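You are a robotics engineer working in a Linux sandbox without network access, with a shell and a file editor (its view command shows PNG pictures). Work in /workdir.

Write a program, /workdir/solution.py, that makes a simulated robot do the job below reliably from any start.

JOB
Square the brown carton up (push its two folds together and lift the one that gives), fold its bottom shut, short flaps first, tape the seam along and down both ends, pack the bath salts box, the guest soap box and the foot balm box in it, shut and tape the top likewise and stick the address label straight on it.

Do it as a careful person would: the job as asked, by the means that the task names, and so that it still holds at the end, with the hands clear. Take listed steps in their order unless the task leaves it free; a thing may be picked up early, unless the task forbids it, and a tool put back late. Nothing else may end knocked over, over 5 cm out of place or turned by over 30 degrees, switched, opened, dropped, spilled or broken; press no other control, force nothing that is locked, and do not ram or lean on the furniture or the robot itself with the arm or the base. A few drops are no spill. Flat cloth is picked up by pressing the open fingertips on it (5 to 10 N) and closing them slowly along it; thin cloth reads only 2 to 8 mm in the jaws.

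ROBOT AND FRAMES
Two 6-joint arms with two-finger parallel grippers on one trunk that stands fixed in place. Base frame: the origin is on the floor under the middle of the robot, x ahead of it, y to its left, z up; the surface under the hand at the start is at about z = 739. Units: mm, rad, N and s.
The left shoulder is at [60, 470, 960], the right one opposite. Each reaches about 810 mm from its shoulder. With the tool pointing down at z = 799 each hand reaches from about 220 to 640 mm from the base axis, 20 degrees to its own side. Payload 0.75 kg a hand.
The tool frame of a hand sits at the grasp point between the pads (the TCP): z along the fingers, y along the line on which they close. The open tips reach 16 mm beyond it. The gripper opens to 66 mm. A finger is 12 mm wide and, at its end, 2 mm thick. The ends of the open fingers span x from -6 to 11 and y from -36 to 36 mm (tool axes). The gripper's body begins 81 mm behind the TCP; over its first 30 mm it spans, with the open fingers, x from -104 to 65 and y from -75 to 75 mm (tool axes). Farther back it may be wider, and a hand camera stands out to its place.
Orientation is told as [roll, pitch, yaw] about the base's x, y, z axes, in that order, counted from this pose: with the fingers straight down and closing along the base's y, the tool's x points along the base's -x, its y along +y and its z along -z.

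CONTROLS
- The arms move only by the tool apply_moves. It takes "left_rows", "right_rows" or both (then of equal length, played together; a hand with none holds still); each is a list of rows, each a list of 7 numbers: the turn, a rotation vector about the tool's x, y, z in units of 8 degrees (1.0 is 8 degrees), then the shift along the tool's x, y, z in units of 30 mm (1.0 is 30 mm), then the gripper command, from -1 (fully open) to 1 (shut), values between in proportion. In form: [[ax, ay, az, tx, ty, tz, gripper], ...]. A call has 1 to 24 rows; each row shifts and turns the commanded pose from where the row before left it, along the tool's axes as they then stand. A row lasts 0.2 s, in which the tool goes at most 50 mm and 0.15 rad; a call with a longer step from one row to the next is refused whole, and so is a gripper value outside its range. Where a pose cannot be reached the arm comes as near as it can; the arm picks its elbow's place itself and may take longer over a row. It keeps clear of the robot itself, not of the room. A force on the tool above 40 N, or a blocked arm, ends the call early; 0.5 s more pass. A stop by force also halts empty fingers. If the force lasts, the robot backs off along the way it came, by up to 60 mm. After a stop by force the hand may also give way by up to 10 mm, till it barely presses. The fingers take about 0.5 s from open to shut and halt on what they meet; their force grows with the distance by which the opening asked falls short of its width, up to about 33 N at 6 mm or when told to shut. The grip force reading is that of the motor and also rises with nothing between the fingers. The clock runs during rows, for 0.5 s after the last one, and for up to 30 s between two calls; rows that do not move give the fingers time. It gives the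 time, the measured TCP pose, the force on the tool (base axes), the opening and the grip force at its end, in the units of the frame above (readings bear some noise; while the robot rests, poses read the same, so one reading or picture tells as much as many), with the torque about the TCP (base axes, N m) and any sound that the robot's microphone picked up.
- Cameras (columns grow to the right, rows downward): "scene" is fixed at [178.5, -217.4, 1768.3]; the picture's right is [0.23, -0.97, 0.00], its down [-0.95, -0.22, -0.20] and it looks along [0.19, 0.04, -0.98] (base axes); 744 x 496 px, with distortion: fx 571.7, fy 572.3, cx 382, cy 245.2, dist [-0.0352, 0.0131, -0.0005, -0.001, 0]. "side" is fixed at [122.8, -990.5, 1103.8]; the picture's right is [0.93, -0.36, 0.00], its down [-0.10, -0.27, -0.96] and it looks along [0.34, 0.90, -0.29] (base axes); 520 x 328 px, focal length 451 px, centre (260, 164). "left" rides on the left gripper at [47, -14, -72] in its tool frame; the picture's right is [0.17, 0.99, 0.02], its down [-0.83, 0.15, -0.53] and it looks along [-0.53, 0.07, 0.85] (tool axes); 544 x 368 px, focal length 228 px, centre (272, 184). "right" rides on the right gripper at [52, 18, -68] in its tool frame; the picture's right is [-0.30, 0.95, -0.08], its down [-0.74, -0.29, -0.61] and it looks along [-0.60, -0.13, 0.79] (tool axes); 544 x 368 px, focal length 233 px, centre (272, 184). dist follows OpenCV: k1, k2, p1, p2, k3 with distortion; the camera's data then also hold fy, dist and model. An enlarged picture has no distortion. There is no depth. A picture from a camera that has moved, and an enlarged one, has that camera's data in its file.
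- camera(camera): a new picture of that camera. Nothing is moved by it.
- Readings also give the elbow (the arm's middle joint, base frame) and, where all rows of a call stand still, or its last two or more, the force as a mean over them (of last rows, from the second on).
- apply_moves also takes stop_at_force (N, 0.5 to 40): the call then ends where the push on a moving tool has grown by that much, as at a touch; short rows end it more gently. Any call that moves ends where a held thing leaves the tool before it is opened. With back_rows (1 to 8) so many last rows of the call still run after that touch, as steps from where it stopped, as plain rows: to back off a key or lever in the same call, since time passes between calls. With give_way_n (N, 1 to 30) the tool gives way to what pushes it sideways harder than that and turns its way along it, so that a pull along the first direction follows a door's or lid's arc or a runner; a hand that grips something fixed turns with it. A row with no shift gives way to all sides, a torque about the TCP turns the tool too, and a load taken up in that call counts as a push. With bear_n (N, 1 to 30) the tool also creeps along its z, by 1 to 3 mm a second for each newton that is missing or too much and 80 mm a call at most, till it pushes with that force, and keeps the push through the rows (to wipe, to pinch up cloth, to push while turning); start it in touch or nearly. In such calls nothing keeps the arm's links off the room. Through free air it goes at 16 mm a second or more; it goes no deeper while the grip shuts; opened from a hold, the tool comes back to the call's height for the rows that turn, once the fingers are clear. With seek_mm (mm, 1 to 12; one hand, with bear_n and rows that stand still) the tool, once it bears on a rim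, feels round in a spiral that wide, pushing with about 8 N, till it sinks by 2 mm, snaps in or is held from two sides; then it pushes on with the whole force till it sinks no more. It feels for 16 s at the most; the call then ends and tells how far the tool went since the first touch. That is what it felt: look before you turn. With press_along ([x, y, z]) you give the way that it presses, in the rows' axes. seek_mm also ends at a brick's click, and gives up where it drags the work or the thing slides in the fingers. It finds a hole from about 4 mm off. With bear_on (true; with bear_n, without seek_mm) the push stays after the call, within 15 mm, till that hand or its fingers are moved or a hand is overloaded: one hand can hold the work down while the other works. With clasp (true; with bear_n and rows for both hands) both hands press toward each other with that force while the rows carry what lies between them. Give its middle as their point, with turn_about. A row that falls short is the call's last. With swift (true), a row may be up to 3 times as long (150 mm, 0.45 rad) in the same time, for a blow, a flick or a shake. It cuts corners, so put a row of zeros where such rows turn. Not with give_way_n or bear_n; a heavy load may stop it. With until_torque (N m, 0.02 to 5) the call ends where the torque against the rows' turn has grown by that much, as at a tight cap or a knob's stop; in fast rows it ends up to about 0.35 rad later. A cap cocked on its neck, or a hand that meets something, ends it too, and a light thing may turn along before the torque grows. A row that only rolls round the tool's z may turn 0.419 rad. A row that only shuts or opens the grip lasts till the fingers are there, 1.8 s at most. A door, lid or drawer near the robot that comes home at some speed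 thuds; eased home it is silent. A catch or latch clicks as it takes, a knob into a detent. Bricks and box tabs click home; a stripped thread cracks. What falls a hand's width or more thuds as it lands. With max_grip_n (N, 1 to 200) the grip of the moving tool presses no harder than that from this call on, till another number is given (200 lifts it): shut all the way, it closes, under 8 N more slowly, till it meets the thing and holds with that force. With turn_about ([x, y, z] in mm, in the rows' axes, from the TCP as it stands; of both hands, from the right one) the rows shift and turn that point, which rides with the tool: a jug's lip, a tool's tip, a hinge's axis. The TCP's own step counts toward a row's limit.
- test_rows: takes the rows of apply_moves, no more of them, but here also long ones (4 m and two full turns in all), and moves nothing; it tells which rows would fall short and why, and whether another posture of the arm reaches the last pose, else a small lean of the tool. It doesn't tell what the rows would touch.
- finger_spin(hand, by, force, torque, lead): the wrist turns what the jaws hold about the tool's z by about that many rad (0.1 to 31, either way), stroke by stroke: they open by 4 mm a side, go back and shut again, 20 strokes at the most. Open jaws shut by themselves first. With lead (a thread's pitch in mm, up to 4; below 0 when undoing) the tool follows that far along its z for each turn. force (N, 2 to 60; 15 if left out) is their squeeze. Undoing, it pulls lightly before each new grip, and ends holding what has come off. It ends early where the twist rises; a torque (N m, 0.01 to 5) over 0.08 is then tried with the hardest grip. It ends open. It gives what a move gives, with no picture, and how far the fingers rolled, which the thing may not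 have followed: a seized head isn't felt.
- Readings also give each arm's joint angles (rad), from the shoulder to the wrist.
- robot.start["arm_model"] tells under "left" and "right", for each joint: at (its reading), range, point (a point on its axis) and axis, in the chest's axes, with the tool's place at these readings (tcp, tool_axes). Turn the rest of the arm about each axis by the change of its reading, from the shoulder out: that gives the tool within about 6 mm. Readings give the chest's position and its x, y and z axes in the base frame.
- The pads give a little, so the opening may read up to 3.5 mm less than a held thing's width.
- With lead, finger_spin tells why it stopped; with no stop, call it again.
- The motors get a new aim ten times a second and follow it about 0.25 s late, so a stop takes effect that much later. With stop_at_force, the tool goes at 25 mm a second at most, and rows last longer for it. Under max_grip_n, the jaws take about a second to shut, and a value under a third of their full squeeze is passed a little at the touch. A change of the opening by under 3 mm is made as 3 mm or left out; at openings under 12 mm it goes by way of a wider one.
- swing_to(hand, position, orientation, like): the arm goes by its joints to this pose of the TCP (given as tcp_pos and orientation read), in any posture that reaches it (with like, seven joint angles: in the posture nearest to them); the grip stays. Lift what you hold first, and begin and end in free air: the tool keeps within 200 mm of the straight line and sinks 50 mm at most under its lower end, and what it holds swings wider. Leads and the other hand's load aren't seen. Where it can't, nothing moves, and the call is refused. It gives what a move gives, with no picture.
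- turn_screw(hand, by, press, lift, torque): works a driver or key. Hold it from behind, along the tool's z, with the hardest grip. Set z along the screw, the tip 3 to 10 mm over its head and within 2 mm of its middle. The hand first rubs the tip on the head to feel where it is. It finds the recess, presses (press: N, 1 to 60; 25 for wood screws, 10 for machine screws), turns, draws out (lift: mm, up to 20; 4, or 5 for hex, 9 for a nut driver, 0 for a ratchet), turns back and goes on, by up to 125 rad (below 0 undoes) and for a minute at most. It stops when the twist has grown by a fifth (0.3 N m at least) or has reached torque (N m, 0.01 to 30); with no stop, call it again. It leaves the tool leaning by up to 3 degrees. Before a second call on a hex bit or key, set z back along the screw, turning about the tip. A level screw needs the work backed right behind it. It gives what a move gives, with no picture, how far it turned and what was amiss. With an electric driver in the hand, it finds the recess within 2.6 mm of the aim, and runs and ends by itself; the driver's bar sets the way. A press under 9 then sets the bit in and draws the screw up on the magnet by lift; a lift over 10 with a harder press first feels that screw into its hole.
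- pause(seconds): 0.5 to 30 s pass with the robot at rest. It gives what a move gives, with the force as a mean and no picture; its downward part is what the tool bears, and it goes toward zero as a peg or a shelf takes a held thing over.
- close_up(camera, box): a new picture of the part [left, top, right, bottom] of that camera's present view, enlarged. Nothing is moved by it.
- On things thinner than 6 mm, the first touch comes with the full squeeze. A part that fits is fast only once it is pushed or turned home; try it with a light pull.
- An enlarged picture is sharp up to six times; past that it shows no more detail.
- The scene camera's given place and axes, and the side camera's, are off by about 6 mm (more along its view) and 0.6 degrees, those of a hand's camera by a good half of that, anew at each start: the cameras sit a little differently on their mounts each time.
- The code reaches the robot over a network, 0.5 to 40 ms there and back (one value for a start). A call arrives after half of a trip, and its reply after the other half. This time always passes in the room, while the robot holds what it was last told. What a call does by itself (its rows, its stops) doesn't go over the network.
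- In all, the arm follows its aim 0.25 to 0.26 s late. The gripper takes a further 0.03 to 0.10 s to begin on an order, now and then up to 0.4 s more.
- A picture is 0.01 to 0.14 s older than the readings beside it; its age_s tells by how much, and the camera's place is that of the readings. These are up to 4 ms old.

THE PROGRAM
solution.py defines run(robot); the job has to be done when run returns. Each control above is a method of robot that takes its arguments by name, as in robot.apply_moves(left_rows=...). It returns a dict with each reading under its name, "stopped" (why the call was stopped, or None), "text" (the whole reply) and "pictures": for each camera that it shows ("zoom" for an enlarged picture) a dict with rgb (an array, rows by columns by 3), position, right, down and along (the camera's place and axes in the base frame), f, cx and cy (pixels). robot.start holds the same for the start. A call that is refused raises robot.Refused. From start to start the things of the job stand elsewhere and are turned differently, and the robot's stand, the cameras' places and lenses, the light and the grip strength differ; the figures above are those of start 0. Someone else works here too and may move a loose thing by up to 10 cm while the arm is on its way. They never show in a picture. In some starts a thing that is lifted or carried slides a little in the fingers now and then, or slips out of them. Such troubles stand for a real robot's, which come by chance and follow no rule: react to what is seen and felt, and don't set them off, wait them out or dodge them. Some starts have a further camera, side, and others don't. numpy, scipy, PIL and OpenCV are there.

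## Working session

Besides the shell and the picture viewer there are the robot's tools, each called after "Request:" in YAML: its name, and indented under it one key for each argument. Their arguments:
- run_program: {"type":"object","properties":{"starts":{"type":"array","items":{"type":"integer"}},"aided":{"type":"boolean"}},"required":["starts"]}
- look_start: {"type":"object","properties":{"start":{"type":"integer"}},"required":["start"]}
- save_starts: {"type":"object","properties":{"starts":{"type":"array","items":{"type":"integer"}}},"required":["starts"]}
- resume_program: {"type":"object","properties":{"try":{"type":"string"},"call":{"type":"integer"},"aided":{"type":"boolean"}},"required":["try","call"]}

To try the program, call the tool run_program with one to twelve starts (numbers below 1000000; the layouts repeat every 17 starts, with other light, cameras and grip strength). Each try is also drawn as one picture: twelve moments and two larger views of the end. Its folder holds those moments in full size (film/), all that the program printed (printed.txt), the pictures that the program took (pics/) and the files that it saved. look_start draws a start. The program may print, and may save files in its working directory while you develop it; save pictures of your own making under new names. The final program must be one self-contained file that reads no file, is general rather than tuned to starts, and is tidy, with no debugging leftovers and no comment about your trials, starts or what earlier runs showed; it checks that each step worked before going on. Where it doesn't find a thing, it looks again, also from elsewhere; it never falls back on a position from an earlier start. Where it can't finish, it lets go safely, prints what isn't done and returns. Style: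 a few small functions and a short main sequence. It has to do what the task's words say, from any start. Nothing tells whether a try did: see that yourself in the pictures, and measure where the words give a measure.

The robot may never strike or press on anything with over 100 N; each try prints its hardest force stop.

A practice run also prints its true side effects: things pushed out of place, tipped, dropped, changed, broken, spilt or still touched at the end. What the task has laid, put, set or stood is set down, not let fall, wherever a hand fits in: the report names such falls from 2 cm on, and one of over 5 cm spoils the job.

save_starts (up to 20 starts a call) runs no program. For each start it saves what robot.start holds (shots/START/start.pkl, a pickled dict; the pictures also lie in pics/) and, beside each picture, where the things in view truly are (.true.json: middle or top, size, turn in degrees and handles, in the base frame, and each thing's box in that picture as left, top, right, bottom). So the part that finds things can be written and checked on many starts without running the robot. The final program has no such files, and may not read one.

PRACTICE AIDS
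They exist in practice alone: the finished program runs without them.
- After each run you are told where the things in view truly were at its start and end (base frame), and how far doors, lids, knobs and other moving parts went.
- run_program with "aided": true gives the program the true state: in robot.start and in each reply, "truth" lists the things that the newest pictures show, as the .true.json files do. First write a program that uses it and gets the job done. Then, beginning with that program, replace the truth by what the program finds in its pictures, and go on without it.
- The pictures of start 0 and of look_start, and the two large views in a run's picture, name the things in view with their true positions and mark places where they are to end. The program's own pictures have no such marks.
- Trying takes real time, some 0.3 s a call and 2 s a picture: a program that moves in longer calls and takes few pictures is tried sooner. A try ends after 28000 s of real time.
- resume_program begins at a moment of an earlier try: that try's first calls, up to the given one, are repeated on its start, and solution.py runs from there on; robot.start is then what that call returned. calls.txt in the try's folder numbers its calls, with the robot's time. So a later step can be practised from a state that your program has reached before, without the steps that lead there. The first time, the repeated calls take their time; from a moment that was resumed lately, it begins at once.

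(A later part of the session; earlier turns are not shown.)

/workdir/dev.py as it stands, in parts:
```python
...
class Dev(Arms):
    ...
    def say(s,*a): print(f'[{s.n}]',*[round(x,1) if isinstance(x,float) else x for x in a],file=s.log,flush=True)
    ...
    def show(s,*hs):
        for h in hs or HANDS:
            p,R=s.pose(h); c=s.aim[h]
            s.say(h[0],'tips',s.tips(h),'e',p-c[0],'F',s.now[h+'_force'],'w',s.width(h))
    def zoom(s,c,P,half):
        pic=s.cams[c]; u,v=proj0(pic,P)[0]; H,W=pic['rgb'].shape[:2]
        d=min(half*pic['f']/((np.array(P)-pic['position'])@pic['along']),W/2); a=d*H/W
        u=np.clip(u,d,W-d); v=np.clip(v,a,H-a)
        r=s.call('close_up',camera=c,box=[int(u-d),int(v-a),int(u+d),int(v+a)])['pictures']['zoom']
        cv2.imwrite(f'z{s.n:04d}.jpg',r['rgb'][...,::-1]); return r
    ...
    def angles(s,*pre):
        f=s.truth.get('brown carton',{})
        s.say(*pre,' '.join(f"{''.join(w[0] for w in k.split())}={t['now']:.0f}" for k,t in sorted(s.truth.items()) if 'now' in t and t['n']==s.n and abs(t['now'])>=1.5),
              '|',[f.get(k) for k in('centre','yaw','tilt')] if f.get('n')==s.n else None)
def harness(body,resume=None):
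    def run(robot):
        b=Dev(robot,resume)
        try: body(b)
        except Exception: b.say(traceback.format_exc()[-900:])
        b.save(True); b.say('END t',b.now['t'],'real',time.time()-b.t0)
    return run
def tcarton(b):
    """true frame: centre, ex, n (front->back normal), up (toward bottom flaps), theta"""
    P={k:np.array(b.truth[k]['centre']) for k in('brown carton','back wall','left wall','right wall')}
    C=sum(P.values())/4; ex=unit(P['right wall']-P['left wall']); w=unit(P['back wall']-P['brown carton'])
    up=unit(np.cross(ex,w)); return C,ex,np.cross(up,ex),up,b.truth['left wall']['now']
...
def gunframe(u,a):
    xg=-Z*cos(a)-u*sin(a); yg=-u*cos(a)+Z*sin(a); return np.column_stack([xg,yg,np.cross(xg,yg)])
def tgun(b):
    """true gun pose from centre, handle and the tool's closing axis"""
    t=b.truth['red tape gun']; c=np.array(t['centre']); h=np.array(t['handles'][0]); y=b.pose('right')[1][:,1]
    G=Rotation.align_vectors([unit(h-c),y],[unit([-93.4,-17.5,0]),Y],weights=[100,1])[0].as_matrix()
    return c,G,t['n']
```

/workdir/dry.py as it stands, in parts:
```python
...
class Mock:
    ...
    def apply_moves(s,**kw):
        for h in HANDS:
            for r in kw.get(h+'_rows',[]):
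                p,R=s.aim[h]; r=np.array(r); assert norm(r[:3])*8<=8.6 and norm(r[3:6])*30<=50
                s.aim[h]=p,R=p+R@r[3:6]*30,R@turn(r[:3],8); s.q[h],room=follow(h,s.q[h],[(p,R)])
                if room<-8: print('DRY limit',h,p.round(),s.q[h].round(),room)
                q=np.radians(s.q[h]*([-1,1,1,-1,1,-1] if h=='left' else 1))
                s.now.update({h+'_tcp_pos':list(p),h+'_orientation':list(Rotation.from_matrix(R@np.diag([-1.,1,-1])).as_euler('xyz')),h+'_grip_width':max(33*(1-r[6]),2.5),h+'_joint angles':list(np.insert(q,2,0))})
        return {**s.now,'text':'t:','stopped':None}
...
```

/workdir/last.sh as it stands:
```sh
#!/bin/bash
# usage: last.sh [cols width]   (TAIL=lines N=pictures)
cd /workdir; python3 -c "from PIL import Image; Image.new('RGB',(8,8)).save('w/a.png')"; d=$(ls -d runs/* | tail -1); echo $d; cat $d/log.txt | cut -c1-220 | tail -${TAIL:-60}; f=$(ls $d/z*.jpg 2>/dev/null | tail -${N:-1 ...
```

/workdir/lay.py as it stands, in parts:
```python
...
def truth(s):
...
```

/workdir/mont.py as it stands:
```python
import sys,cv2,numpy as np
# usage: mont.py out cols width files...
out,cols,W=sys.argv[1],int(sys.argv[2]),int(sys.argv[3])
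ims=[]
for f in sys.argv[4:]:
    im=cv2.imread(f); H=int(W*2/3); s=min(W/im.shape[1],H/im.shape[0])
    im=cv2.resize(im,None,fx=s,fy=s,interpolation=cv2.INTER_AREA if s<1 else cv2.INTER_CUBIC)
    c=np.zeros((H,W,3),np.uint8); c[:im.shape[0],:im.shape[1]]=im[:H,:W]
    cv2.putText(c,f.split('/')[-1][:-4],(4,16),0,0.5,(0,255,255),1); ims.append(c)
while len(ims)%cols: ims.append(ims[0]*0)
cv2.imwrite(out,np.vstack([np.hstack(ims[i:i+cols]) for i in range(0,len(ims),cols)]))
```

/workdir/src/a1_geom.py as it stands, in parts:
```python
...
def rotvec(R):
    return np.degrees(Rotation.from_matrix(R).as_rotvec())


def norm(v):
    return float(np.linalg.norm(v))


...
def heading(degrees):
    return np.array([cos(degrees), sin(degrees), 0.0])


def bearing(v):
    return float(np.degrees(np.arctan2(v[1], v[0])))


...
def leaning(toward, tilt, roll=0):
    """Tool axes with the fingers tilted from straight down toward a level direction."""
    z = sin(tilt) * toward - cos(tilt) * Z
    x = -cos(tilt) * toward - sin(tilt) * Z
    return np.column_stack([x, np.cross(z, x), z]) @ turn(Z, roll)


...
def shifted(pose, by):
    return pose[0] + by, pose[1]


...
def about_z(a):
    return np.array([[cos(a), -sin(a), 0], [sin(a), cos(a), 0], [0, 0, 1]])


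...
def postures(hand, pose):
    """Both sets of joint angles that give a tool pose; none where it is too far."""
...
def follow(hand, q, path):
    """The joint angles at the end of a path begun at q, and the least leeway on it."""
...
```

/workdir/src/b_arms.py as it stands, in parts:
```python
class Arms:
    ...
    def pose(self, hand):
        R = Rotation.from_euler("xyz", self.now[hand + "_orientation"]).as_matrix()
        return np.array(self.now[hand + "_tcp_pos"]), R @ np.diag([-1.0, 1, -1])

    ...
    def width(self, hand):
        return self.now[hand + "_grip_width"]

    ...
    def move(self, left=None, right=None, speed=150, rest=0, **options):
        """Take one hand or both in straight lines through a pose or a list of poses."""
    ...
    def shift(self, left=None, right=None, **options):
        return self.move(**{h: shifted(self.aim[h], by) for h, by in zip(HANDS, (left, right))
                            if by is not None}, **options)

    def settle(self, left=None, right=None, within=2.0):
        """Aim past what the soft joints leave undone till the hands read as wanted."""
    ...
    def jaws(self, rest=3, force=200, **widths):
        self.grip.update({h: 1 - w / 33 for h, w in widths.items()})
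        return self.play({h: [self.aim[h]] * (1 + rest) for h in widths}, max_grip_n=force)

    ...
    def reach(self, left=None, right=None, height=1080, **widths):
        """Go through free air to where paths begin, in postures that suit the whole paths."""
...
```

```bash
cd /workdir && cat > w/t.py <<'E'
import sys; sys.path.insert(0,'/workdir')
from dev import *
for beta in (27,39):
  RG=leaning(X,beta); rol=RG.T@[185,-37,0]
  for C in ([417,-143,863],[480,-143,863],[420,-250,863],[450,0,863]):
    C=np.array(C,float); out=[]
    for az in (-105,-90,-75,-60,-47,-30,-15,0,15,30):
        ex=heading(az); n=np.cross(Z,ex); u=-ex; F=np.array([ex,n,Z])
        def gp(x,z,a,y=0):
            R=gunframe(u,a)@RG; return C+F.T@[x,y,z]-R@rol,R
        path=[gp(150,0,0),gp(125,62,0),gp(0,65,15),gp(-120,65,45),gp(-125,0,50),gp(-140,0,20)]
        r=[(follow('right',q,path[1:])[1]) for q in postures('right',path[0])]
        out.append(f"{az}:{[round(x) for x in r]}")
    print(beta,C,' '.join(out))
E
python3 w/t.py
```

```text
27 [ 417. -143.  863.] -105:[-180, -180] -90:[-180, -180] -75:[-180, -180] -60:[-78, -83] -47:[-79, -90] -30:[-82, -105] -15:[-119, -146] 0:[-17, -68] 15:[] 30:[]
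27 [ 480. -143.  863.] -105:[-180, -180] -90:[-180, -180] -75:[-180, -180] -60:[-72, -84] -47:[-74, -94] -30:[-84, -113] -15:[-67, -96] 0:[] 15:[] 30:[]
27 [ 420. -250.  863.] -105:[-180, -180] -90:[-1, -1] -75:[-84, -81] -60:[-84, -88] -47:[-82, -96] -30:[-82, -108] -15:[-95, -133] 0:[11, 11] 15:[] 30:[]
27 [450.   0. 863.] -105:[-180, -180] -90:[-180, -180] -75:[-180, -180] -60:[-180, -180] -47:[-58, -78] -30:[-63, -95] -15:[] 0:[] 15:[] 30:[]
39 [ 417. -143.  863.] -105:[-180, -180] -90:[-180, -180] -75:[-180, -180] -60:[-61, -72] -47:[-58, -76] -30:[-61, -85] -15:[-65, -96] 0:[] 15:[] 30:[]
39 [ 480. -143.  863.] -105:[-180, -180] -90:[-180, -180] -75:[-180, -180] -60:[-54, -72] -47:[-52, -78] -30:[-59, -90] -15:[] 0:[] 15:[] 30:[]
39 [ 420. -250.  863.] -105:[-180, -180] -90:[-180, -180] -75:[-69, -71] -60:[-65, -75] -47:[-64, -80] -30:[-66, -88] -15:[-60, -93] 0:[-8, -60] 15:[] 30:[]
39 [450.   0. 863.] -105:[-180, -180] -90:[-180, -180] -75:[-180, -180] -60:[-180, -180] -47:[-180, -180] -30:[-42, -77] -15:[] 0:[] 15:[] 30:[]
```

```bash
cd /workdir && cat > w/t.py <<'E'
import sys; sys.path.insert(0,'/workdir')
from dev import *
C=np.array([417,-143,863.]); ex=heading(-47); n=np.cross(Z,ex); u=-ex; F=np.array([ex,n,Z])
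RG=leaning(X,39); rol=RG.T@[185,-37,0]
def gp(x,z,a,y=0):
    R=gunframe(u,a)@RG; return C+F.T@[x,y,z]-R@rol,R
for a in (-20,0,20,35,50):
    print(a,[postures('right',gp(x,z,a))[0][3:].round() if postures('right',gp(x,z,a)) else None for x,z in((125,0),(0,65),(-120,65),(-125,0))])
for beta in (27,45,60):
  RG=leaning(X,beta,180); rol=RG.T@[185,-37,0]
  for C in ([417,-143,863],[480,-143,863],[420,-250,863],[450,0,863]):
    C=np.array(C,float); out=[]
    for az in (-105,-90,-75,-60,-47,-30,-15,0,15,30):
        ex=heading(az); n=np.cross(Z,ex); u=-ex; F=np.array([ex,n,Z])
        path=[gp(140,0,5),gp(125,62,10),gp(0,65,25),gp(-120,65,45),gp(-125,0,50),gp(-140,0,20)]
        r=[(follow('right',q,path[1:])[1]) for q in postures('right',path[0])]
        out.append(f"{az}:{round(max(r+[-180]))}")
    print(beta,C,' '.join(out))
E
python3 w/t.py
```

```text
-20 [array([ 57.,  52., 121.]), array([ 47.,  44., 142.]), array([ 32.,  31., 165.]), array([ 47.,  21., 148.])]
0 [array([ 40.,  33., 127.]), array([ 10.,  35., 167.]), array([ -18.,   36., -157.]), array([ -27.,   25., -146.])]
20 [array([-14.,  19., 172.]), array([ -35.,   39., -159.]), array([ -46.,   52., -142.]), array([ -55.,   45., -129.])]
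35 [array([ -68.,   26., -141.]), array([ -58.,   49., -146.]), array([ -59.,   64., -140.]), array([ -64.,   59., -128.])]
50 [array([ -90.,   41., -124.]), array([ -72.,   60., -139.]), array([ -68.,   74., -142.]), array([ -71.,   71., -132.])]
27 [ 417. -143.  863.] -105:-180 -90:-180 -75:-180 -60:-5 -47:1 -30:-2 -15:-8 0:-7 15:-180 30:-180
27 [ 480. -143.  863.] -105:-180 -90:-180 -75:-180 -60:-2 -47:2 -30:-4 -15:-10 0:-180 15:-180 30:-180
27 [ 420. -250.  863.] -105:-180 -90:9 -75:-6 -60:2 -47:0 -30:-3 -15:-8 0:11 15:10 30:-180
27 [450.   0. 863.] -105:-180 -90:-180 -75:-180 -60:-180 -47:0 -30:5 -15:-9 0:-180 15:-180 30:-180
45 [ 417. -143.  863.] -105:-180 -90:-180 -75:-180 -60:19 -47:24 -30:25 -15:15 0:4 15:-180 30:-180
45 [ 480. -143.  863.] -105:-180 -90:-180 -75:-180 -60:-180 -47:29 -30:21 -15:10 0:-180 15:-180 30:-180
45 [ 420. -250.  863.] -105:-180 -90:-180 -75:19 -60:23 -47:27 -30:21 -15:15 0:9 15:-180 30:-180
45 [450.   0. 863.] -105:-180 -90:-180 -75:-180 -60:-180 -47:-180 -30:33 -15:-180 0:-180 15:-180 30:-180
60 [ 417. -143.  863.] -105:-180 -90:-180 -75:-180 -60:-180 -47:30 -30:45 -15:36 0:-180 15:-180 30:-180
60 [ 480. -143.  863.] -105:-180 -90:-180 -75:-180 -60:-180 -47:29 -30:33 -15:-180 0:-180 15:-180 30:-180
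60 [ 420. -250.  863.] -105:-180 -90:-180 -75:-180 -60:29 -47:40 -30:41 -15:35 0:26 15:-180 30:-180
60 [450.   0. 863.] -105:-180 -90:-180 -75:-180 -60:-180 -47:-180 -30:-180 -15:-180 0:-180 15:-180 30:-180
```

```bash
cd /workdir && cat > solution.py <<'E'
import sys
sys.path.insert(0,'/workdir')
from dev import *
def body(b):
    C,ex,n,up,th=tcarton(b); ex=heading(bearing(ex)); n=np.cross(Z,ex); u=-ex; F=np.array([ex,n,Z])
    c,G,k=tgun(b); p,R=b.pose('right'); rol=R.T@(c+G@[139,-55,0]-p); RG=G.T@R
    def gp(x,z,a,y=0):
        R=gunframe(u,a)@RG; return C+F.T@[x,y,z]-R@rol,R
    def rep(t,pic=False):
        if pic: b.zoom('side',C+ex*110+Z*50,170)
        c,G,k=tgun(b); p,R=b.pose('right')
        b.angles(t,'read',F@(p+R@rol-C),'true',k,F@(c+G@[139,-55,0]-C),(F@G[:,2]*57).round(),'F',F@b.now['right_force'])
    b.move(right=[(p+Z*100-X*60,R),gp(170,90,-5),gp(150,5,-5)],speed=120); b.settle(right=gp(150,5,-5)); rep('start',1)
    c,G,k=tgun(b); p,R=b.pose('right'); rol=R.T@(c+G@[139,-55,0]-p); RG=G.T@R; b.v.update(rol=rol,RG=RG,C=C,F=F)
    b.move(right=gp(135,5,-5));b.settle(right=gp(135,5,-5)); rep('near')
    off=b.aim['right'][0]-gp(135,5,-5)[0]; b.v['off']=off
    for x,z,pic in((120,5,0),(105,5,1),(105,25,0),(105,45,1),(105,52,0),(95,52,0),(75,50,1),(50,50,1)):
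        b.move(right=shifted(gp(x,z,-5),off),speed=50); rep((x,z),pic)
    b.zoom('scene',C+ex*80+Z*50,150)
run=harness(body,('044_start8',146))
E
python3 dry.py
```

```text
DRY limit right [ 565. -227. 1090.] [ 15.  36.  37.  28.  95. 157.] -180
DRY limit right [ 565. -215. 1097.] [ 15.  36.  37.  28.  95. 157.] -180
DRY limit right [ 566. -202. 1105.] [ 15.  36.  37.  28.  95. 157.] -180
DRY limit right [ 566. -190. 1113.] [ 15.  36.  37.  28.  95. 157.] -180
DRY limit right [ 566. -177. 1120.] [ 15.  36.  37.  28.  95. 157.] -180
DRY limit right [ 567. -165. 1128.] [ 15.  36.  37.  28.  95. 157.] -180
DRY limit right [ 562. -159. 1128.] [ 15.  36.  37.  28.  95. 157.] -180
DRY limit right [ 557. -154. 1128.] [ 15.  36.  37.  28.  95. 157.] -180
DRY limit right [ 551. -148. 1128.] [ 15.  36.  37.  28.  95. 157.] -180
DRY limit right [ 546. -143. 1128.] [ 15.  36.  37.  28.  95. 157.] -180
DRY limit right [ 546. -143. 1135.] [ 15.  36.  37.  28.  95. 157.] -180
DRY limit right [ 546. -143. 1141.] [ 15.  36.  37.  28.  95. 157.] -180
DRY limit right [ 546. -143. 1148.] [ 15.  36.  37.  28.  95. 157.] -180
DRY limit right [ 546. -143. 1155.] [ 15.  36.  37.  28.  95. 157.] -180
DRY limit right [ 546. -143. 1161.] [ 15.  36.  37.  28.  95. 157.] -180
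DRY limit right [ 546. -143. 1168.] [ 15.  36.  37.  28.  95. 157.] -180
DRY limit right [ 546. -143. 1175.] [ 15.  36.  37.  28.  95. 157.] -180
DRY limit right [ 543. -139. 1175.] [ 15.  36.  37.  28.  95. 157.] -180
DRY limit right [ 539. -136. 1175.] [ 15.  36.  37.  28.  95. 157.] -180
DRY limit right [ 535. -131. 1174.] [ 15.  36.  37.  28.  95. 157.] -180
DRY limit right [ 530. -126. 1174.] [ 15.  36.  37.  28.  95. 157.] -180
DRY limit right [ 526. -121. 1173.] [ 15.  36.  37.  28.  95. 157.] -180
DRY limit right [ 520. -115. 1173.] [ 15.  36.  37.  28.  95. 157.] -180
DRY limit right [ 514. -109. 1173.] [ 15.  36.  37.  28.  95. 157.] -180
DRY limit right [ 508. -103. 1173.] [ 15.  36.  37.  28.  95. 157.] -180
dry ok
```

Request:
resume_program:
  try: "044_start8"
  call: 146
  aided: true

```text
start 8: the program ran to its end; ended at 235 s after 23 calls; force stops 0; side effects: gift carton back bottom is still touched; gift carton front bottom is still touched; gift gun is still touched; picture: runs/045_start8/film.png
truly, at the start (base frame, mm): brown carton middle [495.0, -66.0, 741.0], turned -76.0 degrees; bath salts box middle [458.0, 141.0, 758.0], turned -160.0 degrees; brown carton inside top [451.0, -77.0, 818.0], turned -76.0 degrees; guest soap box middle [328.0, 153.0, 754.0], turned -63.0 degrees; foot balm box middle [361.0, 325.0, 756.0], turned 5.0 degrees; address label middle [503.0, 329.0, 814.0], turned -91.0 degrees; brown carton front bottom flap middle [408.0, -88.0, 741.0], turned to 0.0 degrees (shut 90.0, open 0.0); brown carton left bottom flap middle [404.0, -53.0, 747.0], turned to 0.0 degrees (shut 90.0, open 0.0); brown carton back bottom flap middle [445.0, -233.0, 750.0], turned to 0.0 degrees (shut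 90.0, open 0.0); brown carton left wall middle [486.0, -32.0, 747.0], turned to 2.0 degrees (shut 90.0, open 0.0); label feeder middle [529.0, 328.0, 777.0], turned -91.0 degrees; brown carton back wall middle [531.0, -212.0, 750.0], turned to 178.0 degrees (shut 90.0, open 0.0); brown carton right bottom flap middle [457.0, -266.0, 744.0], turned to -0.0 degrees (shut 90.0, open 0.0); brown carton right wall middle [540.0, -246.0, 744.0], turned to 2.0 degrees (shut 90.0, open 0.0); brown carton left top flap middle [569.0, -11.0, 747.0], turned to 0.0 degrees (shut 90.0, open 0.0); brown carton front top flap middle [581.0, -45.0, 741.0], turned to 0.0 degrees (shut 90.0, open 0.0)
truly, at the end (base frame, mm): brown carton middle [363.0, -198.0, 862.0], turned -46.0 degrees; bath salts box middle [458.0, 141.0, 758.0], turned -160.0 degrees; brown carton inside top [418.0, -146.0, 908.0], turned -46.0 degrees; guest soap box middle [328.0, 153.0, 754.0], turned -63.0 degrees; foot balm box middle [361.0, 325.0, 756.0], turned 5.0 degrees; address label middle [503.0, 329.0, 814.0], turned -91.0 degrees; brown carton back bottom flap middle [441.0, -115.0, 915.0], turned to 90.4 degrees (shut 90.0, open 0.0); brown carton left bottom flap middle [366.0, -89.0, 908.0], turned to 93.3 degrees (shut 90.0, open 0.0); brown carton front bottom flap middle [390.0, -173.0, 913.0], turned to 90.4 degrees (shut 90.0, open 0.0); red tape gun middle [520.0, -250.0, 1070.0], turned -49.0 degrees; brown carton back wall middle [470.0, -88.0, 865.0], turned to 87.6 degrees (shut 90.0, open 0.0); brown carton right bottom flap middle [465.0, -198.0, 909.0], turned to 92.2 degrees (shut 90.0, open 0.0); brown carton left wall middle [340.0, -62.0, 863.0], turned to 92.4 degrees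 (shut 90.0, open 0.0); brown carton right wall middle [494.0, -224.0, 863.0], turned to 92.4 degrees (shut 90.0, open 0.0); brown carton back top flap middle [474.0, -84.0, 777.0], turned to -5.3 degrees (shut 90.0, open 0.0); brown carton left top flap middle [341.0, -61.0, 779.0], turned to 0.0 degrees (shut 90.0, open 0.0)
truly, parts that move: brown carton front bottom flap turns from 90 (shut) to 0 (open) degrees: 0 at the start, 0 to 90.4 on the way, 90.4 at the end; brown carton left bottom flap turns from 90 (shut) to 0 (open) degrees: 0 at the start, 0 to 93.3 on the way, 93.3 at the end; brown carton back bottom flap turns from 90 (shut) to 0 (open) degrees: 0 at the start, 0 to 90.4 on the way, 90.4 at the end; brown carton left wall turns from 90 (shut) to 0 (open) degrees: 2 at the start, 2 to 92.4 on the way, 92.4 at the end; brown carton back wall turns from 90 (shut) to 0 (open) degrees: 178 at the start, 87.6 to 178 on the way, 87.6 at the end; brown carton right bottom flap turns from 90 (shut) to 0 (open) degrees: -0 at the start, -0 to 93.1 on the way, 92.2 at the end; brown carton right wall turns from 90 (shut) to 0 (open) degrees: 2 at the start, 2 to 92.4 on the way, 92.4 at the end; brown carton left top flap turns from 90 (shut) to 0 (open) degrees: 0 at the start, 0 to 0 on the way, 0 at the end
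```

```bash
cd /workdir && ./last.sh 3 500
```

```text
runs/045_start8
[153] start read [151.    0.1   6.4] true 153 [152.3  -5.5   9.7] [  0. -57.   2.] F [ 0.9  1.1 -8.1] bbf=90 btf=-5 bw=88 fbf=90 lbf=93 lw=92 rbf=92 rw=92 | [[363.0, -198.0, 862.0], -46.0, 89]
[156] near read [136.8   0.2   5.6] true 156 [138.2  -0.5   5.1] [  0. -57.   0.] F [ 1.2  1.2 -7.8] bbf=90 btf=-5 bw=88 fbf=90 lbf=93 lw=92 rbf=92 rw=92 | [[363.0, -198.0, 862.0], -46.0, 89]
[157] (120, 5) read [120.8  -5.6   7.5] true 157 [121.6  -5.6   7.2] [ -0. -57.   2.] F [ 1.7  1.5 -8.4] bbf=90 btf=-5 bw=88 fbf=90 lbf=93 lw=92 rbf=92 rw=92 | [[363.0, -198.0, 862.0], -47.0, 89]
[159] (105, 5) read [119.8  -3.2  14.1] true 159 [121.6  -4.4  12.7] [ -0. -57.   2.] F [ 7.5  7.8 -4.7] bbf=90 btf=-5 bw=88 fbf=90 lbf=93 lw=92 rbf=92 rw=92 | [[363.0, -198.0, 862.0], -47.0, 89]
[160] (105, 25) read [118.8  -7.8  26.2] true 160 [122.7  -8.4  24.2] [  0. -57.   2.] F [ 3.6  1.8 -8.6] bbf=90 btf=-5 bw=88 fbf=90 lbf=93 lw=92 rbf=92 rw=92 | [[363.0, -198.0, 862.0], -47.0, 89]
[162] (105, 45) read [118.9  -7.3  46.2] true 162 [122.5 -10.5  43.4] [  0. -57.   3.] F [ 2.7  1.4 -8.7] bbf=90 btf=-5 bw=88 fbf=90 lbf=93 lw=92 rbf=92 rw=92 | [[363.0, -198.0, 862.0], -47.0, 89]
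[163] (105, 52) read [118.5  -5.9  54.4] true 163 [121.5  -7.9  51.8] [  0. -57.   2.] F [ 2.8  2.3 -8.1] bbf=90 btf=-5 bw=88 fbf=90 lbf=93 lw=92 rbf=92 rw=92 | [[363.0, -198.0, 862.0], -47.0, 89]
[164] (95, 52) read [111.9  -1.3  63.1] true 164 [114.8  -5.   61.2] [  0. -57.   2.] F [ 6.7  8.8 -0.7] bbf=90 btf=-5 bw=88 fbf=90 lbf=93 lw=92 rbf=92 rw=92 | [[363.0, -198.0, 862.0], -47.0, 89]
[165] STOP ['heard: rip']
[166] (75, 50) read [106.3  -0.8  66.2] true 166 [113.6  -1.6  61.7] [  0. -57.   0.] F [8.3 7.1 2.5] bbf=90 btf=-5 bw=88 fbf=90 lbf=93 lw=92 rbf=92 rw=92 | [[363.0, -198.0, 862.0], -47.0, 89]
[168] (50, 50) read [79.8  1.7 70.3] true 168 [112.3   4.5  61.8] [  0. -57.  -1.] F [8.  6.4 3. ] bbf=90 btf=-5 bw=88 fbf=90 lbf=93 lw=92 rbf=92 rw=92 | [[363.0, -198.0, 862.0], -46.0, 89]
[169] END t 234.7 real 35.0
```

View /workdir/w/a.png

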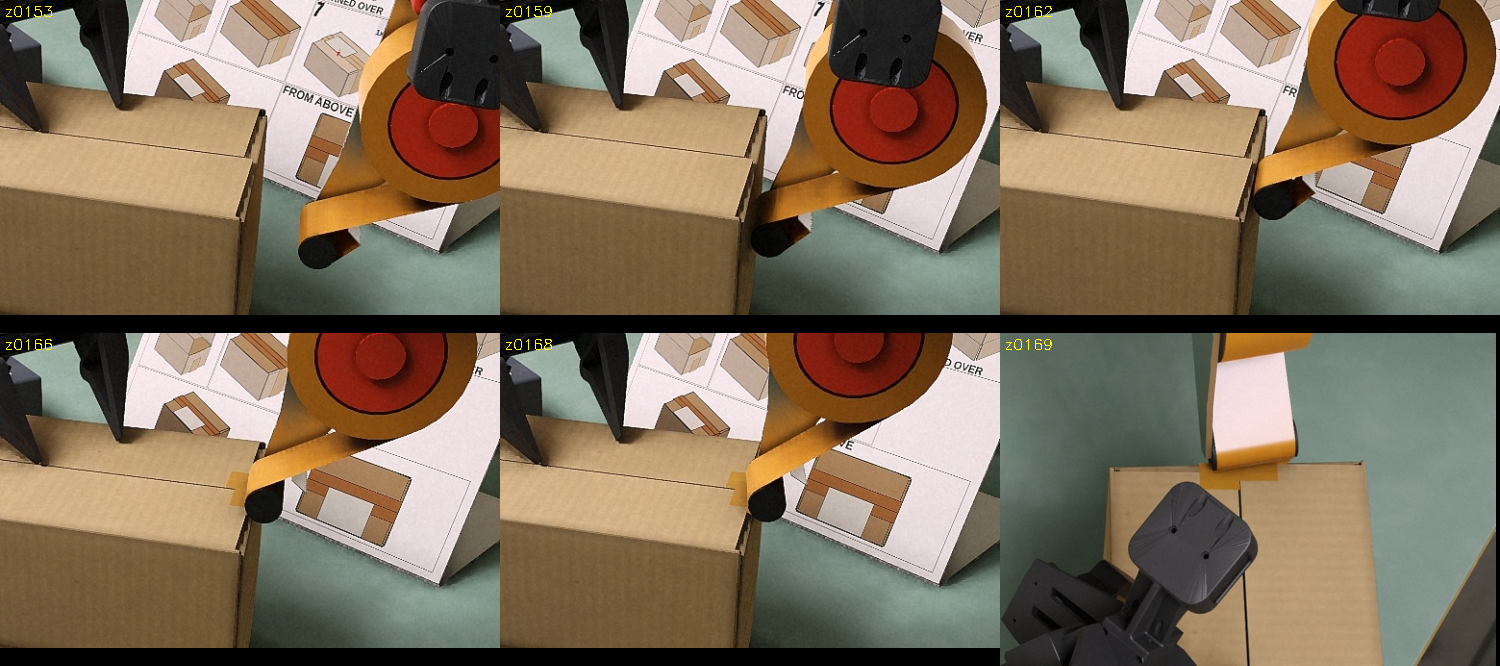

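```bash
cd /workdir && cat >> dev.py <<'E'
class Tape:
    def __init__(s,b):
        s.b=b; s.__dict__.update(b.v); s.u=-s.F[0]
    def gp(s,x,z,a,y=0):
        R=gunframe(s.u,a)@s.RG; return s.C+s.F.T@[x,y,z]-R@s.rol,R
    def go(s,x,z,a,pic=0,y=0,speed=50):
        b=s.b; b.move(right=shifted(s.gp(x,z,a,y),s.off),speed=speed); s.rep((x,z,a),pic)
    def rep(s,t,pic=0):
        b,F,C=s.b,s.F,s.C; p,R=b.pose('right')
        if pic: b.zoom('side',p+R@s.rol+Z*20,pic)
        c,G,k=tgun(b); f=b.truth['brown carton']
        b.say(t,'read',F@(p+R@s.rol-C),'true',F@(c+G@[139,-55,0]-C) if k==b.n else '-','F',F@b.now['right_force'],'M',F@b.now['right_moment']*10,'w',b.width('right'),f['centre'],f['yaw'])
E
cat > solution.py <<'E'
import sys
sys.path.insert(0,'/workdir')
from dev import *
def body(b):
    t=Tape(b)
    t.go(105,66,-5,70); t.go(90,66,-5); t.go(80,50,-5,90); t.go(55,50,-5,110)
    b.zoom('side',t.C+t.F[0]*110+Z*20,60)
    t.go(55,100,-5,110); t.go(70,130,-5,130);
    b.zoom('scene',t.C+t.F[0]*80+Z*50,150)
run=harness(body,('045_start8',166))
E
python3 dry.py
```

```text
dry ok
```

Request:
resume_program:
  try: "045_start8"
  call: 166
  aided: true

```text
start 8: the program ran to its end; ended at 241 s after 13 calls; force stops 0; side effects: gift carton back bottom is still touched; gift carton front bottom is still touched; gift gun is still touched; picture: runs/046_start8/film.png
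truly, at the start (base frame, mm): brown carton middle [495.0, -66.0, 741.0], turned -76.0 degrees; bath salts box middle [458.0, 141.0, 758.0], turned -160.0 degrees; brown carton inside top [451.0, -77.0, 818.0], turned -76.0 degrees; guest soap box middle [328.0, 153.0, 754.0], turned -63.0 degrees; foot balm box middle [361.0, 325.0, 756.0], turned 5.0 degrees; address label middle [503.0, 329.0, 814.0], turned -91.0 degrees; brown carton front bottom flap middle [408.0, -88.0, 741.0], turned to 0.0 degrees (shut 90.0, open 0.0); brown carton left bottom flap middle [404.0, -53.0, 747.0], turned to 0.0 degrees (shut 90.0, open 0.0); brown carton back bottom flap middle [445.0, -233.0, 750.0], turned to 0.0 degrees (shut 90.0, open 0.0); brown carton left wall middle [486.0, -32.0, 747.0], turned to 2.0 degrees (shut 90.0, open 0.0); label feeder middle [529.0, 328.0, 777.0], turned -91.0 degrees; brown carton back wall middle [531.0, -212.0, 750.0], turned to 178.0 degrees (shut 90.0, open 0.0); brown carton right bottom flap middle [457.0, -266.0, 744.0], turned to -0.0 degrees (shut 90.0, open 0.0); brown carton right wall middle [540.0, -246.0, 744.0], turned to 2.0 degrees (shut 90.0, open 0.0); brown carton left top flap middle [569.0, -11.0, 747.0], turned to 0.0 degrees (shut 90.0, open 0.0); brown carton front top flap middle [581.0, -45.0, 741.0], turned to 0.0 degrees (shut 90.0, open 0.0)
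truly, at the end (base frame, mm): brown carton middle [363.0, -198.0, 862.0], turned -46.0 degrees; bath salts box middle [458.0, 141.0, 758.0], turned -160.0 degrees; brown carton inside top [418.0, -146.0, 908.0], turned -46.0 degrees; guest soap box middle [328.0, 153.0, 754.0], turned -63.0 degrees; foot balm box middle [361.0, 325.0, 756.0], turned 5.0 degrees; address label middle [503.0, 329.0, 814.0], turned -91.0 degrees; brown carton back bottom flap middle [441.0, -115.0, 915.0], turned to 90.4 degrees (shut 90.0, open 0.0); brown carton left bottom flap middle [366.0, -89.0, 908.0], turned to 93.3 degrees (shut 90.0, open 0.0); brown carton front bottom flap middle [390.0, -173.0, 913.0], turned to 90.4 degrees (shut 90.0, open 0.0); red tape gun middle [510.0, -244.0, 1136.0], turned 154.0 degrees; brown carton back wall middle [470.0, -88.0, 865.0], turned to 87.6 degrees (shut 90.0, open 0.0); brown carton right bottom flap middle [465.0, -198.0, 909.0], turned to 91.9 degrees (shut 90.0, open 0.0); brown carton left wall middle [340.0, -62.0, 863.0], turned to 92.4 degrees (shut 90.0, open 0.0); brown carton right wall middle [494.0, -224.0, 863.0], turned to 92.4 degrees (shut 90.0, open 0.0); brown carton back top flap middle [474.0, -84.0, 777.0], turned to -5.3 degrees (shut 90.0, open 0.0); brown carton left top flap middle [341.0, -61.0, 779.0], turned to 0.0 degrees (shut 90.0, open 0.0)
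truly, parts that move: brown carton front bottom flap turns from 90 (shut) to 0 (open) degrees: 0 at the start, 0 to 90.4 on the way, 90.4 at the end; brown carton left bottom flap turns from 90 (shut) to 0 (open) degrees: 0 at the start, 0 to 93.3 on the way, 93.3 at the end; brown carton back bottom flap turns from 90 (shut) to 0 (open) degrees: 0 at the start, 0 to 90.4 on the way, 90.4 at the end; brown carton left wall turns from 90 (shut) to 0 (open) degrees: 2 at the start, 2 to 92.4 on the way, 92.4 at the end; brown carton back wall turns from 90 (shut) to 0 (open) degrees: 178 at the start, 87.6 to 178 on the way, 87.6 at the end; brown carton right bottom flap turns from 90 (shut) to 0 (open) degrees: -0 at the start, -0 to 92.3 on the way, 91.9 at the end; brown carton right wall turns from 90 (shut) to 0 (open) degrees: 2 at the start, 2 to 92.4 on the way, 92.4 at the end; brown carton left top flap turns from 90 (shut) to 0 (open) degrees: 0 at the start, 0 to 0 on the way, 0 at the end
```

```bash
cd /workdir && ./last.sh 3 500
```

```text
runs/046_start8
[168] (105, 66, -5) read [102.4  -3.5  84.4] true [107.1  -1.8  75.2] F [-3.2 -6.3 -7.2] M [ 0.8 -0.8 -1. ] w 21.6 [363.0, -198.0, 862.0] -46.0
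[169] (90, 66, -5) read [88.7  0.9 79.9] true [93.2  2.1 70.6] F [ 3.7  6.5 -1.8] M [-0.3  1.3  0.8] w 21.6 [363.0, -198.0, 862.0] -46.0
[170] STOP ['heard: rip']
[171] (80, 50, -5) read [80.7  3.7 77.2] true [84.   6.5 67.8] F [3.3 5.1 5.7] M [-2.1  2.9  1.3] w 21.6 [363.0, -198.0, 862.0] -46.0
[172] STOP ['heard: rip']
[173] (55, 50, -5) read [54.1  4.4 77.3] true [58.2  1.9 67.2] F [3.9 5.4 4.5] M [-0.5  3.8  0.9] w 21.6 [363.0, -198.0, 862.0] -46.0
[176] (55, 100, -5) read [ 53.   -2.6 116.3] true [ 56.4  -3.  105.7] F [-3.  -4.7 -8. ] M [ 1.8  0.7 -0.9] w 21.6 [363.0, -198.0, 862.0] -46.0
[178] (70, 130, -5) read [ 67.8  -2.2 148.3] true [ 72.5  -4.5 138.2] F [-3.1 -7.4 -8.1] M [ 2.1  0.6 -0.9] w 21.6 [363.0, -198.0, 862.0] -46.0
[179] END t 240.9 real 16.1
```

View /workdir/w/a.png

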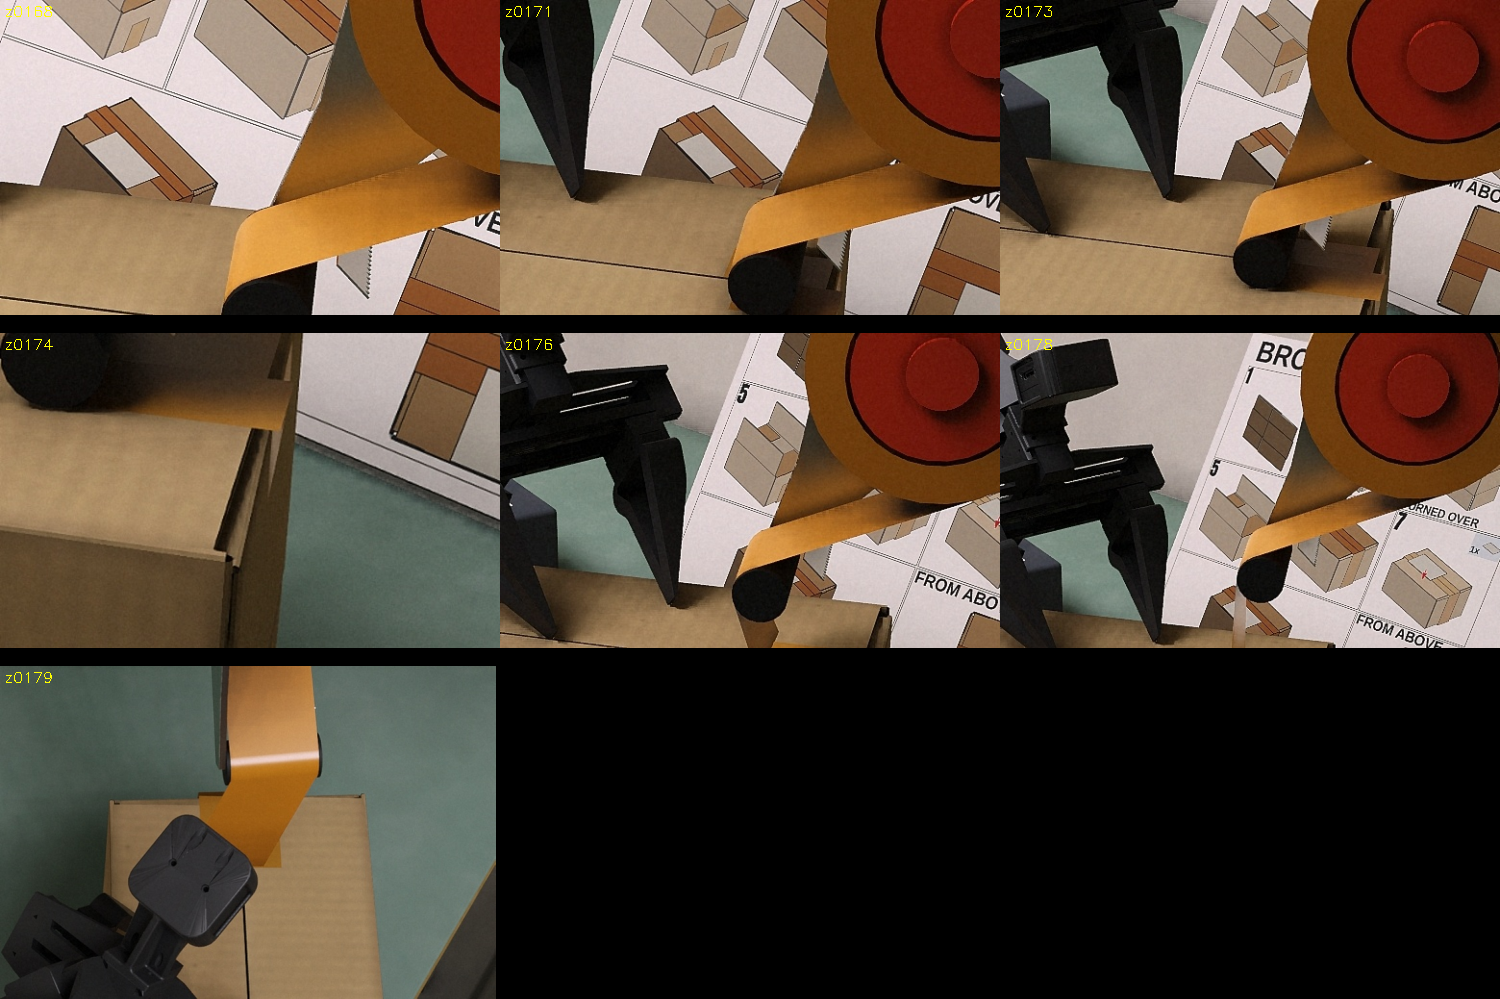

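```bash
cd /workdir
cat > solution.py <<'E'
import sys
sys.path.insert(0,'/workdir')
from dev import *
def body(b):
    C,ex,n,up,th=tcarton(b); ex=heading(bearing(ex)); n=np.cross(Z,ex); F=np.array([ex,n,Z])
    t=b.truth['red tape gun']; g=np.array(t['centre']); G=about_z(t['yaw']); H=g+G@[-46,-18,-3]
    R=leaning(G@X,32,180)
    b.reach(right=[(H+Z*70-G@X*20,R),(H,R)],right_width=66)
    b.move(right=(H+Z*40,R)); b.settle(right=(H+Z*40,R))
    b.shift(right=-Z*40,speed=60); b.settle(right=(H,R)); b.jaws(right=0); b.show('right')
    b.move(right=(H+Z*300-G@X*120,leaning(G@X,10,180)),speed=80,rest=2); b.zoom('side',g+Z*200-G@X*120,250)
    def cal():
        c,G,k=tgun(b); p,R=b.pose('right')
        if k<b.n: G=R@leaning(X,50,180).T; c=p+G@[46,18,3]
        b.v.update(rol=R.T@(c+G@[139,-55,0]-p),RG=G.T@R,C=C,F=F,off=0*Z); b.say(k,b.v['rol'],rotvec(G.T@R@leaning(X,0,180).T)); return Tape(b)
    t=cal()
    b.move(right=[t.gp(200,40,-20),t.gp(150,15,-35)],speed=120); b.settle(right=t.gp(150,15,-35)); t.rep('start',200)
    t=cal()
    b.move(right=t.gp(135,15,-35));b.settle(right=t.gp(135,15,-35)); t.rep('near')
    t.off=b.v['off']=b.aim['right'][0]-t.gp(135,15,-35)[0]
    for x,pic in((122,0),(114,0),(106,100),(98,100),(88,100),(78,100)): t.go(x,15,-35,pic)
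run=harness(body,('043_start8',136))
E
python3 dry.py
```

```text
DRY limit right [ 580. -355. 1065.] [  12.   38.   32.    2.  105. -139.] -180
DRY limit right [ 583. -355. 1065.] [  12.   38.   32.    2.  105. -139.] -180
DRY limit right [ 586. -356. 1065.] [  12.   38.   32.    2.  105. -139.] -180
DRY limit right [ 589. -356. 1065.] [  12.   38.   32.    2.  105. -139.] -180
DRY limit right [ 591. -356. 1065.] [  12.   38.   32.    2.  105. -139.] -180
DRY limit right [ 594. -356. 1065.] [  12.   38.   32.    2.  105. -139.] -180
DRY limit right [ 597. -356. 1065.] [  12.   38.   32.    2.  105. -139.] -180
DRY limit right [ 600. -356. 1065.] [  12.   38.   32.    2.  105. -139.] -180
DRY limit right [ 603. -356. 1065.] [  12.   38.   32.    2.  105. -139.] -180
DRY limit right [ 606. -356. 1065.] [  12.   38.   32.    2.  105. -139.] -180
DRY limit right [ 609. -356. 1065.] [  12.   38.   32.    2.  105. -139.] -180
DRY limit right [ 612. -357. 1065.] [  12.   38.   32.    2.  105. -139.] -180
DRY limit right [ 615. -357. 1065.] [  12.   38.   32.    2.  105. -139.] -180
DRY limit right [ 618. -357. 1065.] [  12.   38.   32.    2.  105. -139.] -180
DRY limit right [ 621. -357. 1064.] [  12.   38.   32.    2.  105. -139.] -180
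DRY limit right [ 624. -357. 1064.] [  12.   38.   32.    2.  105. -139.] -180
DRY limit right [ 622. -354. 1046.] [  12.   38.   32.    2.  105. -139.] -180
DRY limit right [ 619. -351. 1027.] [  12.   38.   32.    2.  105. -139.] -180
DRY limit right [ 616. -349. 1009.] [  12.   38.   32.    2.  105. -139.] -180
DRY limit right [ 606. -338. 1009.] [  12.   38.   32.    2.  105. -139.] -180
DRY limit right [ 601. -333. 1009.] [  12.   38.   32.    2.  105. -139.] -180
DRY limit right [ 597. -328. 1009.] [  12.   38.   32.    2.  105. -139.] -180
DRY limit right [ 591. -322. 1009.] [  12.   38.   32.    2.  105. -139.] -180
DRY limit right [ 586. -317. 1009.] [  12.   38.   32.    2.  105. -139.] -180
DRY limit right [ 580. -311. 1009.] [  12.   38.   32.    2.  105. -139.] -180
DRY limit right [ 577. -307. 1009.] [  12.   38.   32.    2.  105. -139.] -180
DRY limit right [ 574. -304. 1009.] [  12.   38.   32.    2.  105. -139.] -180
DRY limit right [ 570. -300. 1009.] [  12.   38.   32.    2.  105. -139.] -180
DRY limit right [ 567. -296. 1009.] [  12.   38.   32.    2.  105. -139.] -180
dry ok
```

```bash
cd /workdir && sed -i "s/if room<-8: print('DRY limit',h,p.round(),s.q\[h\].round(),room)/if room<-8 and (k:=s.__dict__.setdefault('k',[])).append(1) is None and len(k)<4: print('DRY limit',h,p.round(),s.q[h].round(),room)/" dry.py && sed -i 's/t.gp(200,40,-20)/t.gp(170,40,-35)/; s/H+Z\*300-G@X\*120/H+Z*260-G@X*130/' solution.py && python3 dry.py
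```

```text
DRY limit right [ 579. -356. 1027.] [   9.   42.   33.    8.  107. -127.] -180
DRY limit right [ 583. -356. 1028.] [   9.   42.   33.    8.  107. -127.] -180
DRY limit right [ 586. -357. 1028.] [   9.   42.   33.    8.  107. -127.] -180
dry ok
```

```bash
cd /workdir && cat > w/t.py <<'E'
import sys; sys.path.insert(0,'/workdir')
from dev import *
C=np.array([417,-143,863.]); ex=heading(-47); n=np.cross(Z,ex); u=-ex; F=np.array([ex,n,Z])
def gp(x,z,a,y=0):
    R=gunframe(u,a)@RG; return C+F.T@[x,y,z]-R@rol,R
for beta in (27,40,50,60):
  RG=leaning(X,beta,180); rol=RG.T@[185,-37,0]
  print(beta,[(a,round(norm(p-200*R[:,2]-SHOULDER['right']))) for a in (0,-15,-35,-50,-65) for p,R in [gp(135,15,a)]])
E
python3 w/t.py
```

```text
27 [(0, 403), (-15, 430), (-35, 465), (-50, 488), (-65, 507)]
40 [(0, 441), (-15, 469), (-35, 505), (-50, 530), (-65, 550)]
50 [(0, 472), (-15, 501), (-35, 537), (-50, 562), (-65, 583)]
60 [(0, 505), (-15, 533), (-35, 570), (-50, 594), (-65, 616)]
```

```bash
cd /workdir && sed -i 's/b.move(right=\[t.gp(170,40,-35),t.gp(150,15,-35)\],speed=120)/b.reach(right=[t.gp(160,85,-35),t.gp(0,65,25),t.gp(-125,0,50)],height=1140); b.move(right=t.gp(150,15,-35))/' solution.py && python3 dry.py
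```

```text
dry ok
```

Request:
resume_program:
  try: "043_start8"
  call: 136
  aided: true

```text
start 8: the program ran to its end; ended at 222 s after 12 calls; force stops 0; side effects: gift carton back bottom is still touched; gift carton front bottom is still touched; gift gun is still touched; picture: runs/047_start8/film.png
truly, at the start (base frame, mm): brown carton middle [495.0, -66.0, 741.0], turned -76.0 degrees; bath salts box middle [458.0, 141.0, 758.0], turned -160.0 degrees; brown carton inside top [451.0, -77.0, 818.0], turned -76.0 degrees; guest soap box middle [328.0, 153.0, 754.0], turned -63.0 degrees; foot balm box middle [361.0, 325.0, 756.0], turned 5.0 degrees; address label middle [503.0, 329.0, 814.0], turned -91.0 degrees; brown carton front bottom flap middle [408.0, -88.0, 741.0], turned to 0.0 degrees (shut 90.0, open 0.0); brown carton left bottom flap middle [404.0, -53.0, 747.0], turned to 0.0 degrees (shut 90.0, open 0.0); brown carton back bottom flap middle [445.0, -233.0, 750.0], turned to 0.0 degrees (shut 90.0, open 0.0); brown carton left wall middle [486.0, -32.0, 747.0], turned to 2.0 degrees (shut 90.0, open 0.0); label feeder middle [529.0, 328.0, 777.0], turned -91.0 degrees; brown carton back wall middle [531.0, -212.0, 750.0], turned to 178.0 degrees (shut 90.0, open 0.0); brown carton right bottom flap middle [457.0, -266.0, 744.0], turned to -0.0 degrees (shut 90.0, open 0.0); brown carton right wall middle [540.0, -246.0, 744.0], turned to 2.0 degrees (shut 90.0, open 0.0); brown carton left top flap middle [569.0, -11.0, 747.0], turned to 0.0 degrees (shut 90.0, open 0.0); brown carton front top flap middle [581.0, -45.0, 741.0], turned to 0.0 degrees (shut 90.0, open 0.0)
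truly, at the end (base frame, mm): brown carton middle [363.0, -198.0, 862.0], turned -47.0 degrees; bath salts box middle [458.0, 141.0, 758.0], turned -160.0 degrees; brown carton inside top [418.0, -146.0, 908.0], turned -47.0 degrees; guest soap box middle [328.0, 153.0, 754.0], turned -63.0 degrees; foot balm box middle [361.0, 325.0, 756.0], turned 5.0 degrees; address label middle [503.0, 329.0, 814.0], turned -91.0 degrees; brown carton back bottom flap middle [442.0, -115.0, 915.0], turned to 90.4 degrees (shut 90.0, open 0.0); brown carton left bottom flap middle [366.0, -89.0, 908.0], turned to 93.3 degrees (shut 90.0, open 0.0); brown carton front bottom flap middle [390.0, -173.0, 913.0], turned to 90.4 degrees (shut 90.0, open 0.0); red tape gun middle [601.0, -347.0, 972.0], turned -6.0 degrees; brown carton back wall middle [470.0, -88.0, 865.0], turned to 87.6 degrees (shut 90.0, open 0.0); brown carton right bottom flap middle [465.0, -198.0, 909.0], turned to 92.3 degrees (shut 90.0, open 0.0); brown carton left wall middle [340.0, -62.0, 863.0], turned to 92.4 degrees (shut 90.0, open 0.0); brown carton right wall middle [494.0, -224.0, 863.0], turned to 92.4 degrees (shut 90.0, open 0.0); brown carton back top flap middle [474.0, -84.0, 777.0], turned to -5.3 degrees (shut 90.0, open 0.0); brown carton left top flap middle [341.0, -61.0, 779.0], turned to 0.0 degrees (shut 90.0, open 0.0)
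truly, parts that move: brown carton front bottom flap turns from 90 (shut) to 0 (open) degrees: 0 at the start, 0 to 90.4 on the way, 90.4 at the end; brown carton left bottom flap turns from 90 (shut) to 0 (open) degrees: 0 at the start, 0 to 93.3 on the way, 93.3 at the end; brown carton back bottom flap turns from 90 (shut) to 0 (open) degrees: 0 at the start, 0 to 90.4 on the way, 90.4 at the end; brown carton left wall turns from 90 (shut) to 0 (open) degrees: 2 at the start, 2 to 92.4 on the way, 92.4 at the end; brown carton back wall turns from 90 (shut) to 0 (open) degrees: 178 at the start, 87.6 to 178 on the way, 87.6 at the end; brown carton right bottom flap turns from 90 (shut) to 0 (open) degrees: -0 at the start, -0 to 93.1 on the way, 92.3 at the end; brown carton right wall turns from 90 (shut) to 0 (open) degrees: 2 at the start, 2 to 92.4 on the way, 92.4 at the end; brown carton left top flap turns from 90 (shut) to 0 (open) degrees: 0 at the start, 0 to 0 on the way, 0 at the end
```

```bash
cd /workdir && ./last.sh 3 500
```

```text
runs/047_start8
[146] r tips [ 696.7 -377.4  749.6] e [-2.9  1.7 -5.5] F [1.2, -0.1, 3.7] w 22.1
[148] 148 [ 101.1 -128.5  109.8] [149.5  33.4 -71.8]
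[148] Traceback (most recent call last):
  File "/workdir/dev.py", line 48, in run
    try: body(b)
         ~~~~^^^
  File "solution.py", line 17, in body
    b.reach(right=[t.gp(160,85,-35),t.gp(0,65,25),t.gp(-125,0,50)],height=1140); b.move(right=t.gp(150,15,-35)); b.settle(right=t.gp(150,15,-35)); t.rep('start',200)
    ~~~~~~~^^^^^^^^^^^^^^^^^^^^^^^^^^^^^^^^^^^^^^^^^^^^^^^^^^^^^^^^^^^^^^^^^^^^
  File "/workdir/src/b_arms.py", line 107, in reach
    raise Failed(f"the {hand} hand cannot reach {path[0][0].round()}")
dev.Failed: the right hand cannot reach [ 624. -376. 1073.]

[148] END t 222.4 real 28.8
```

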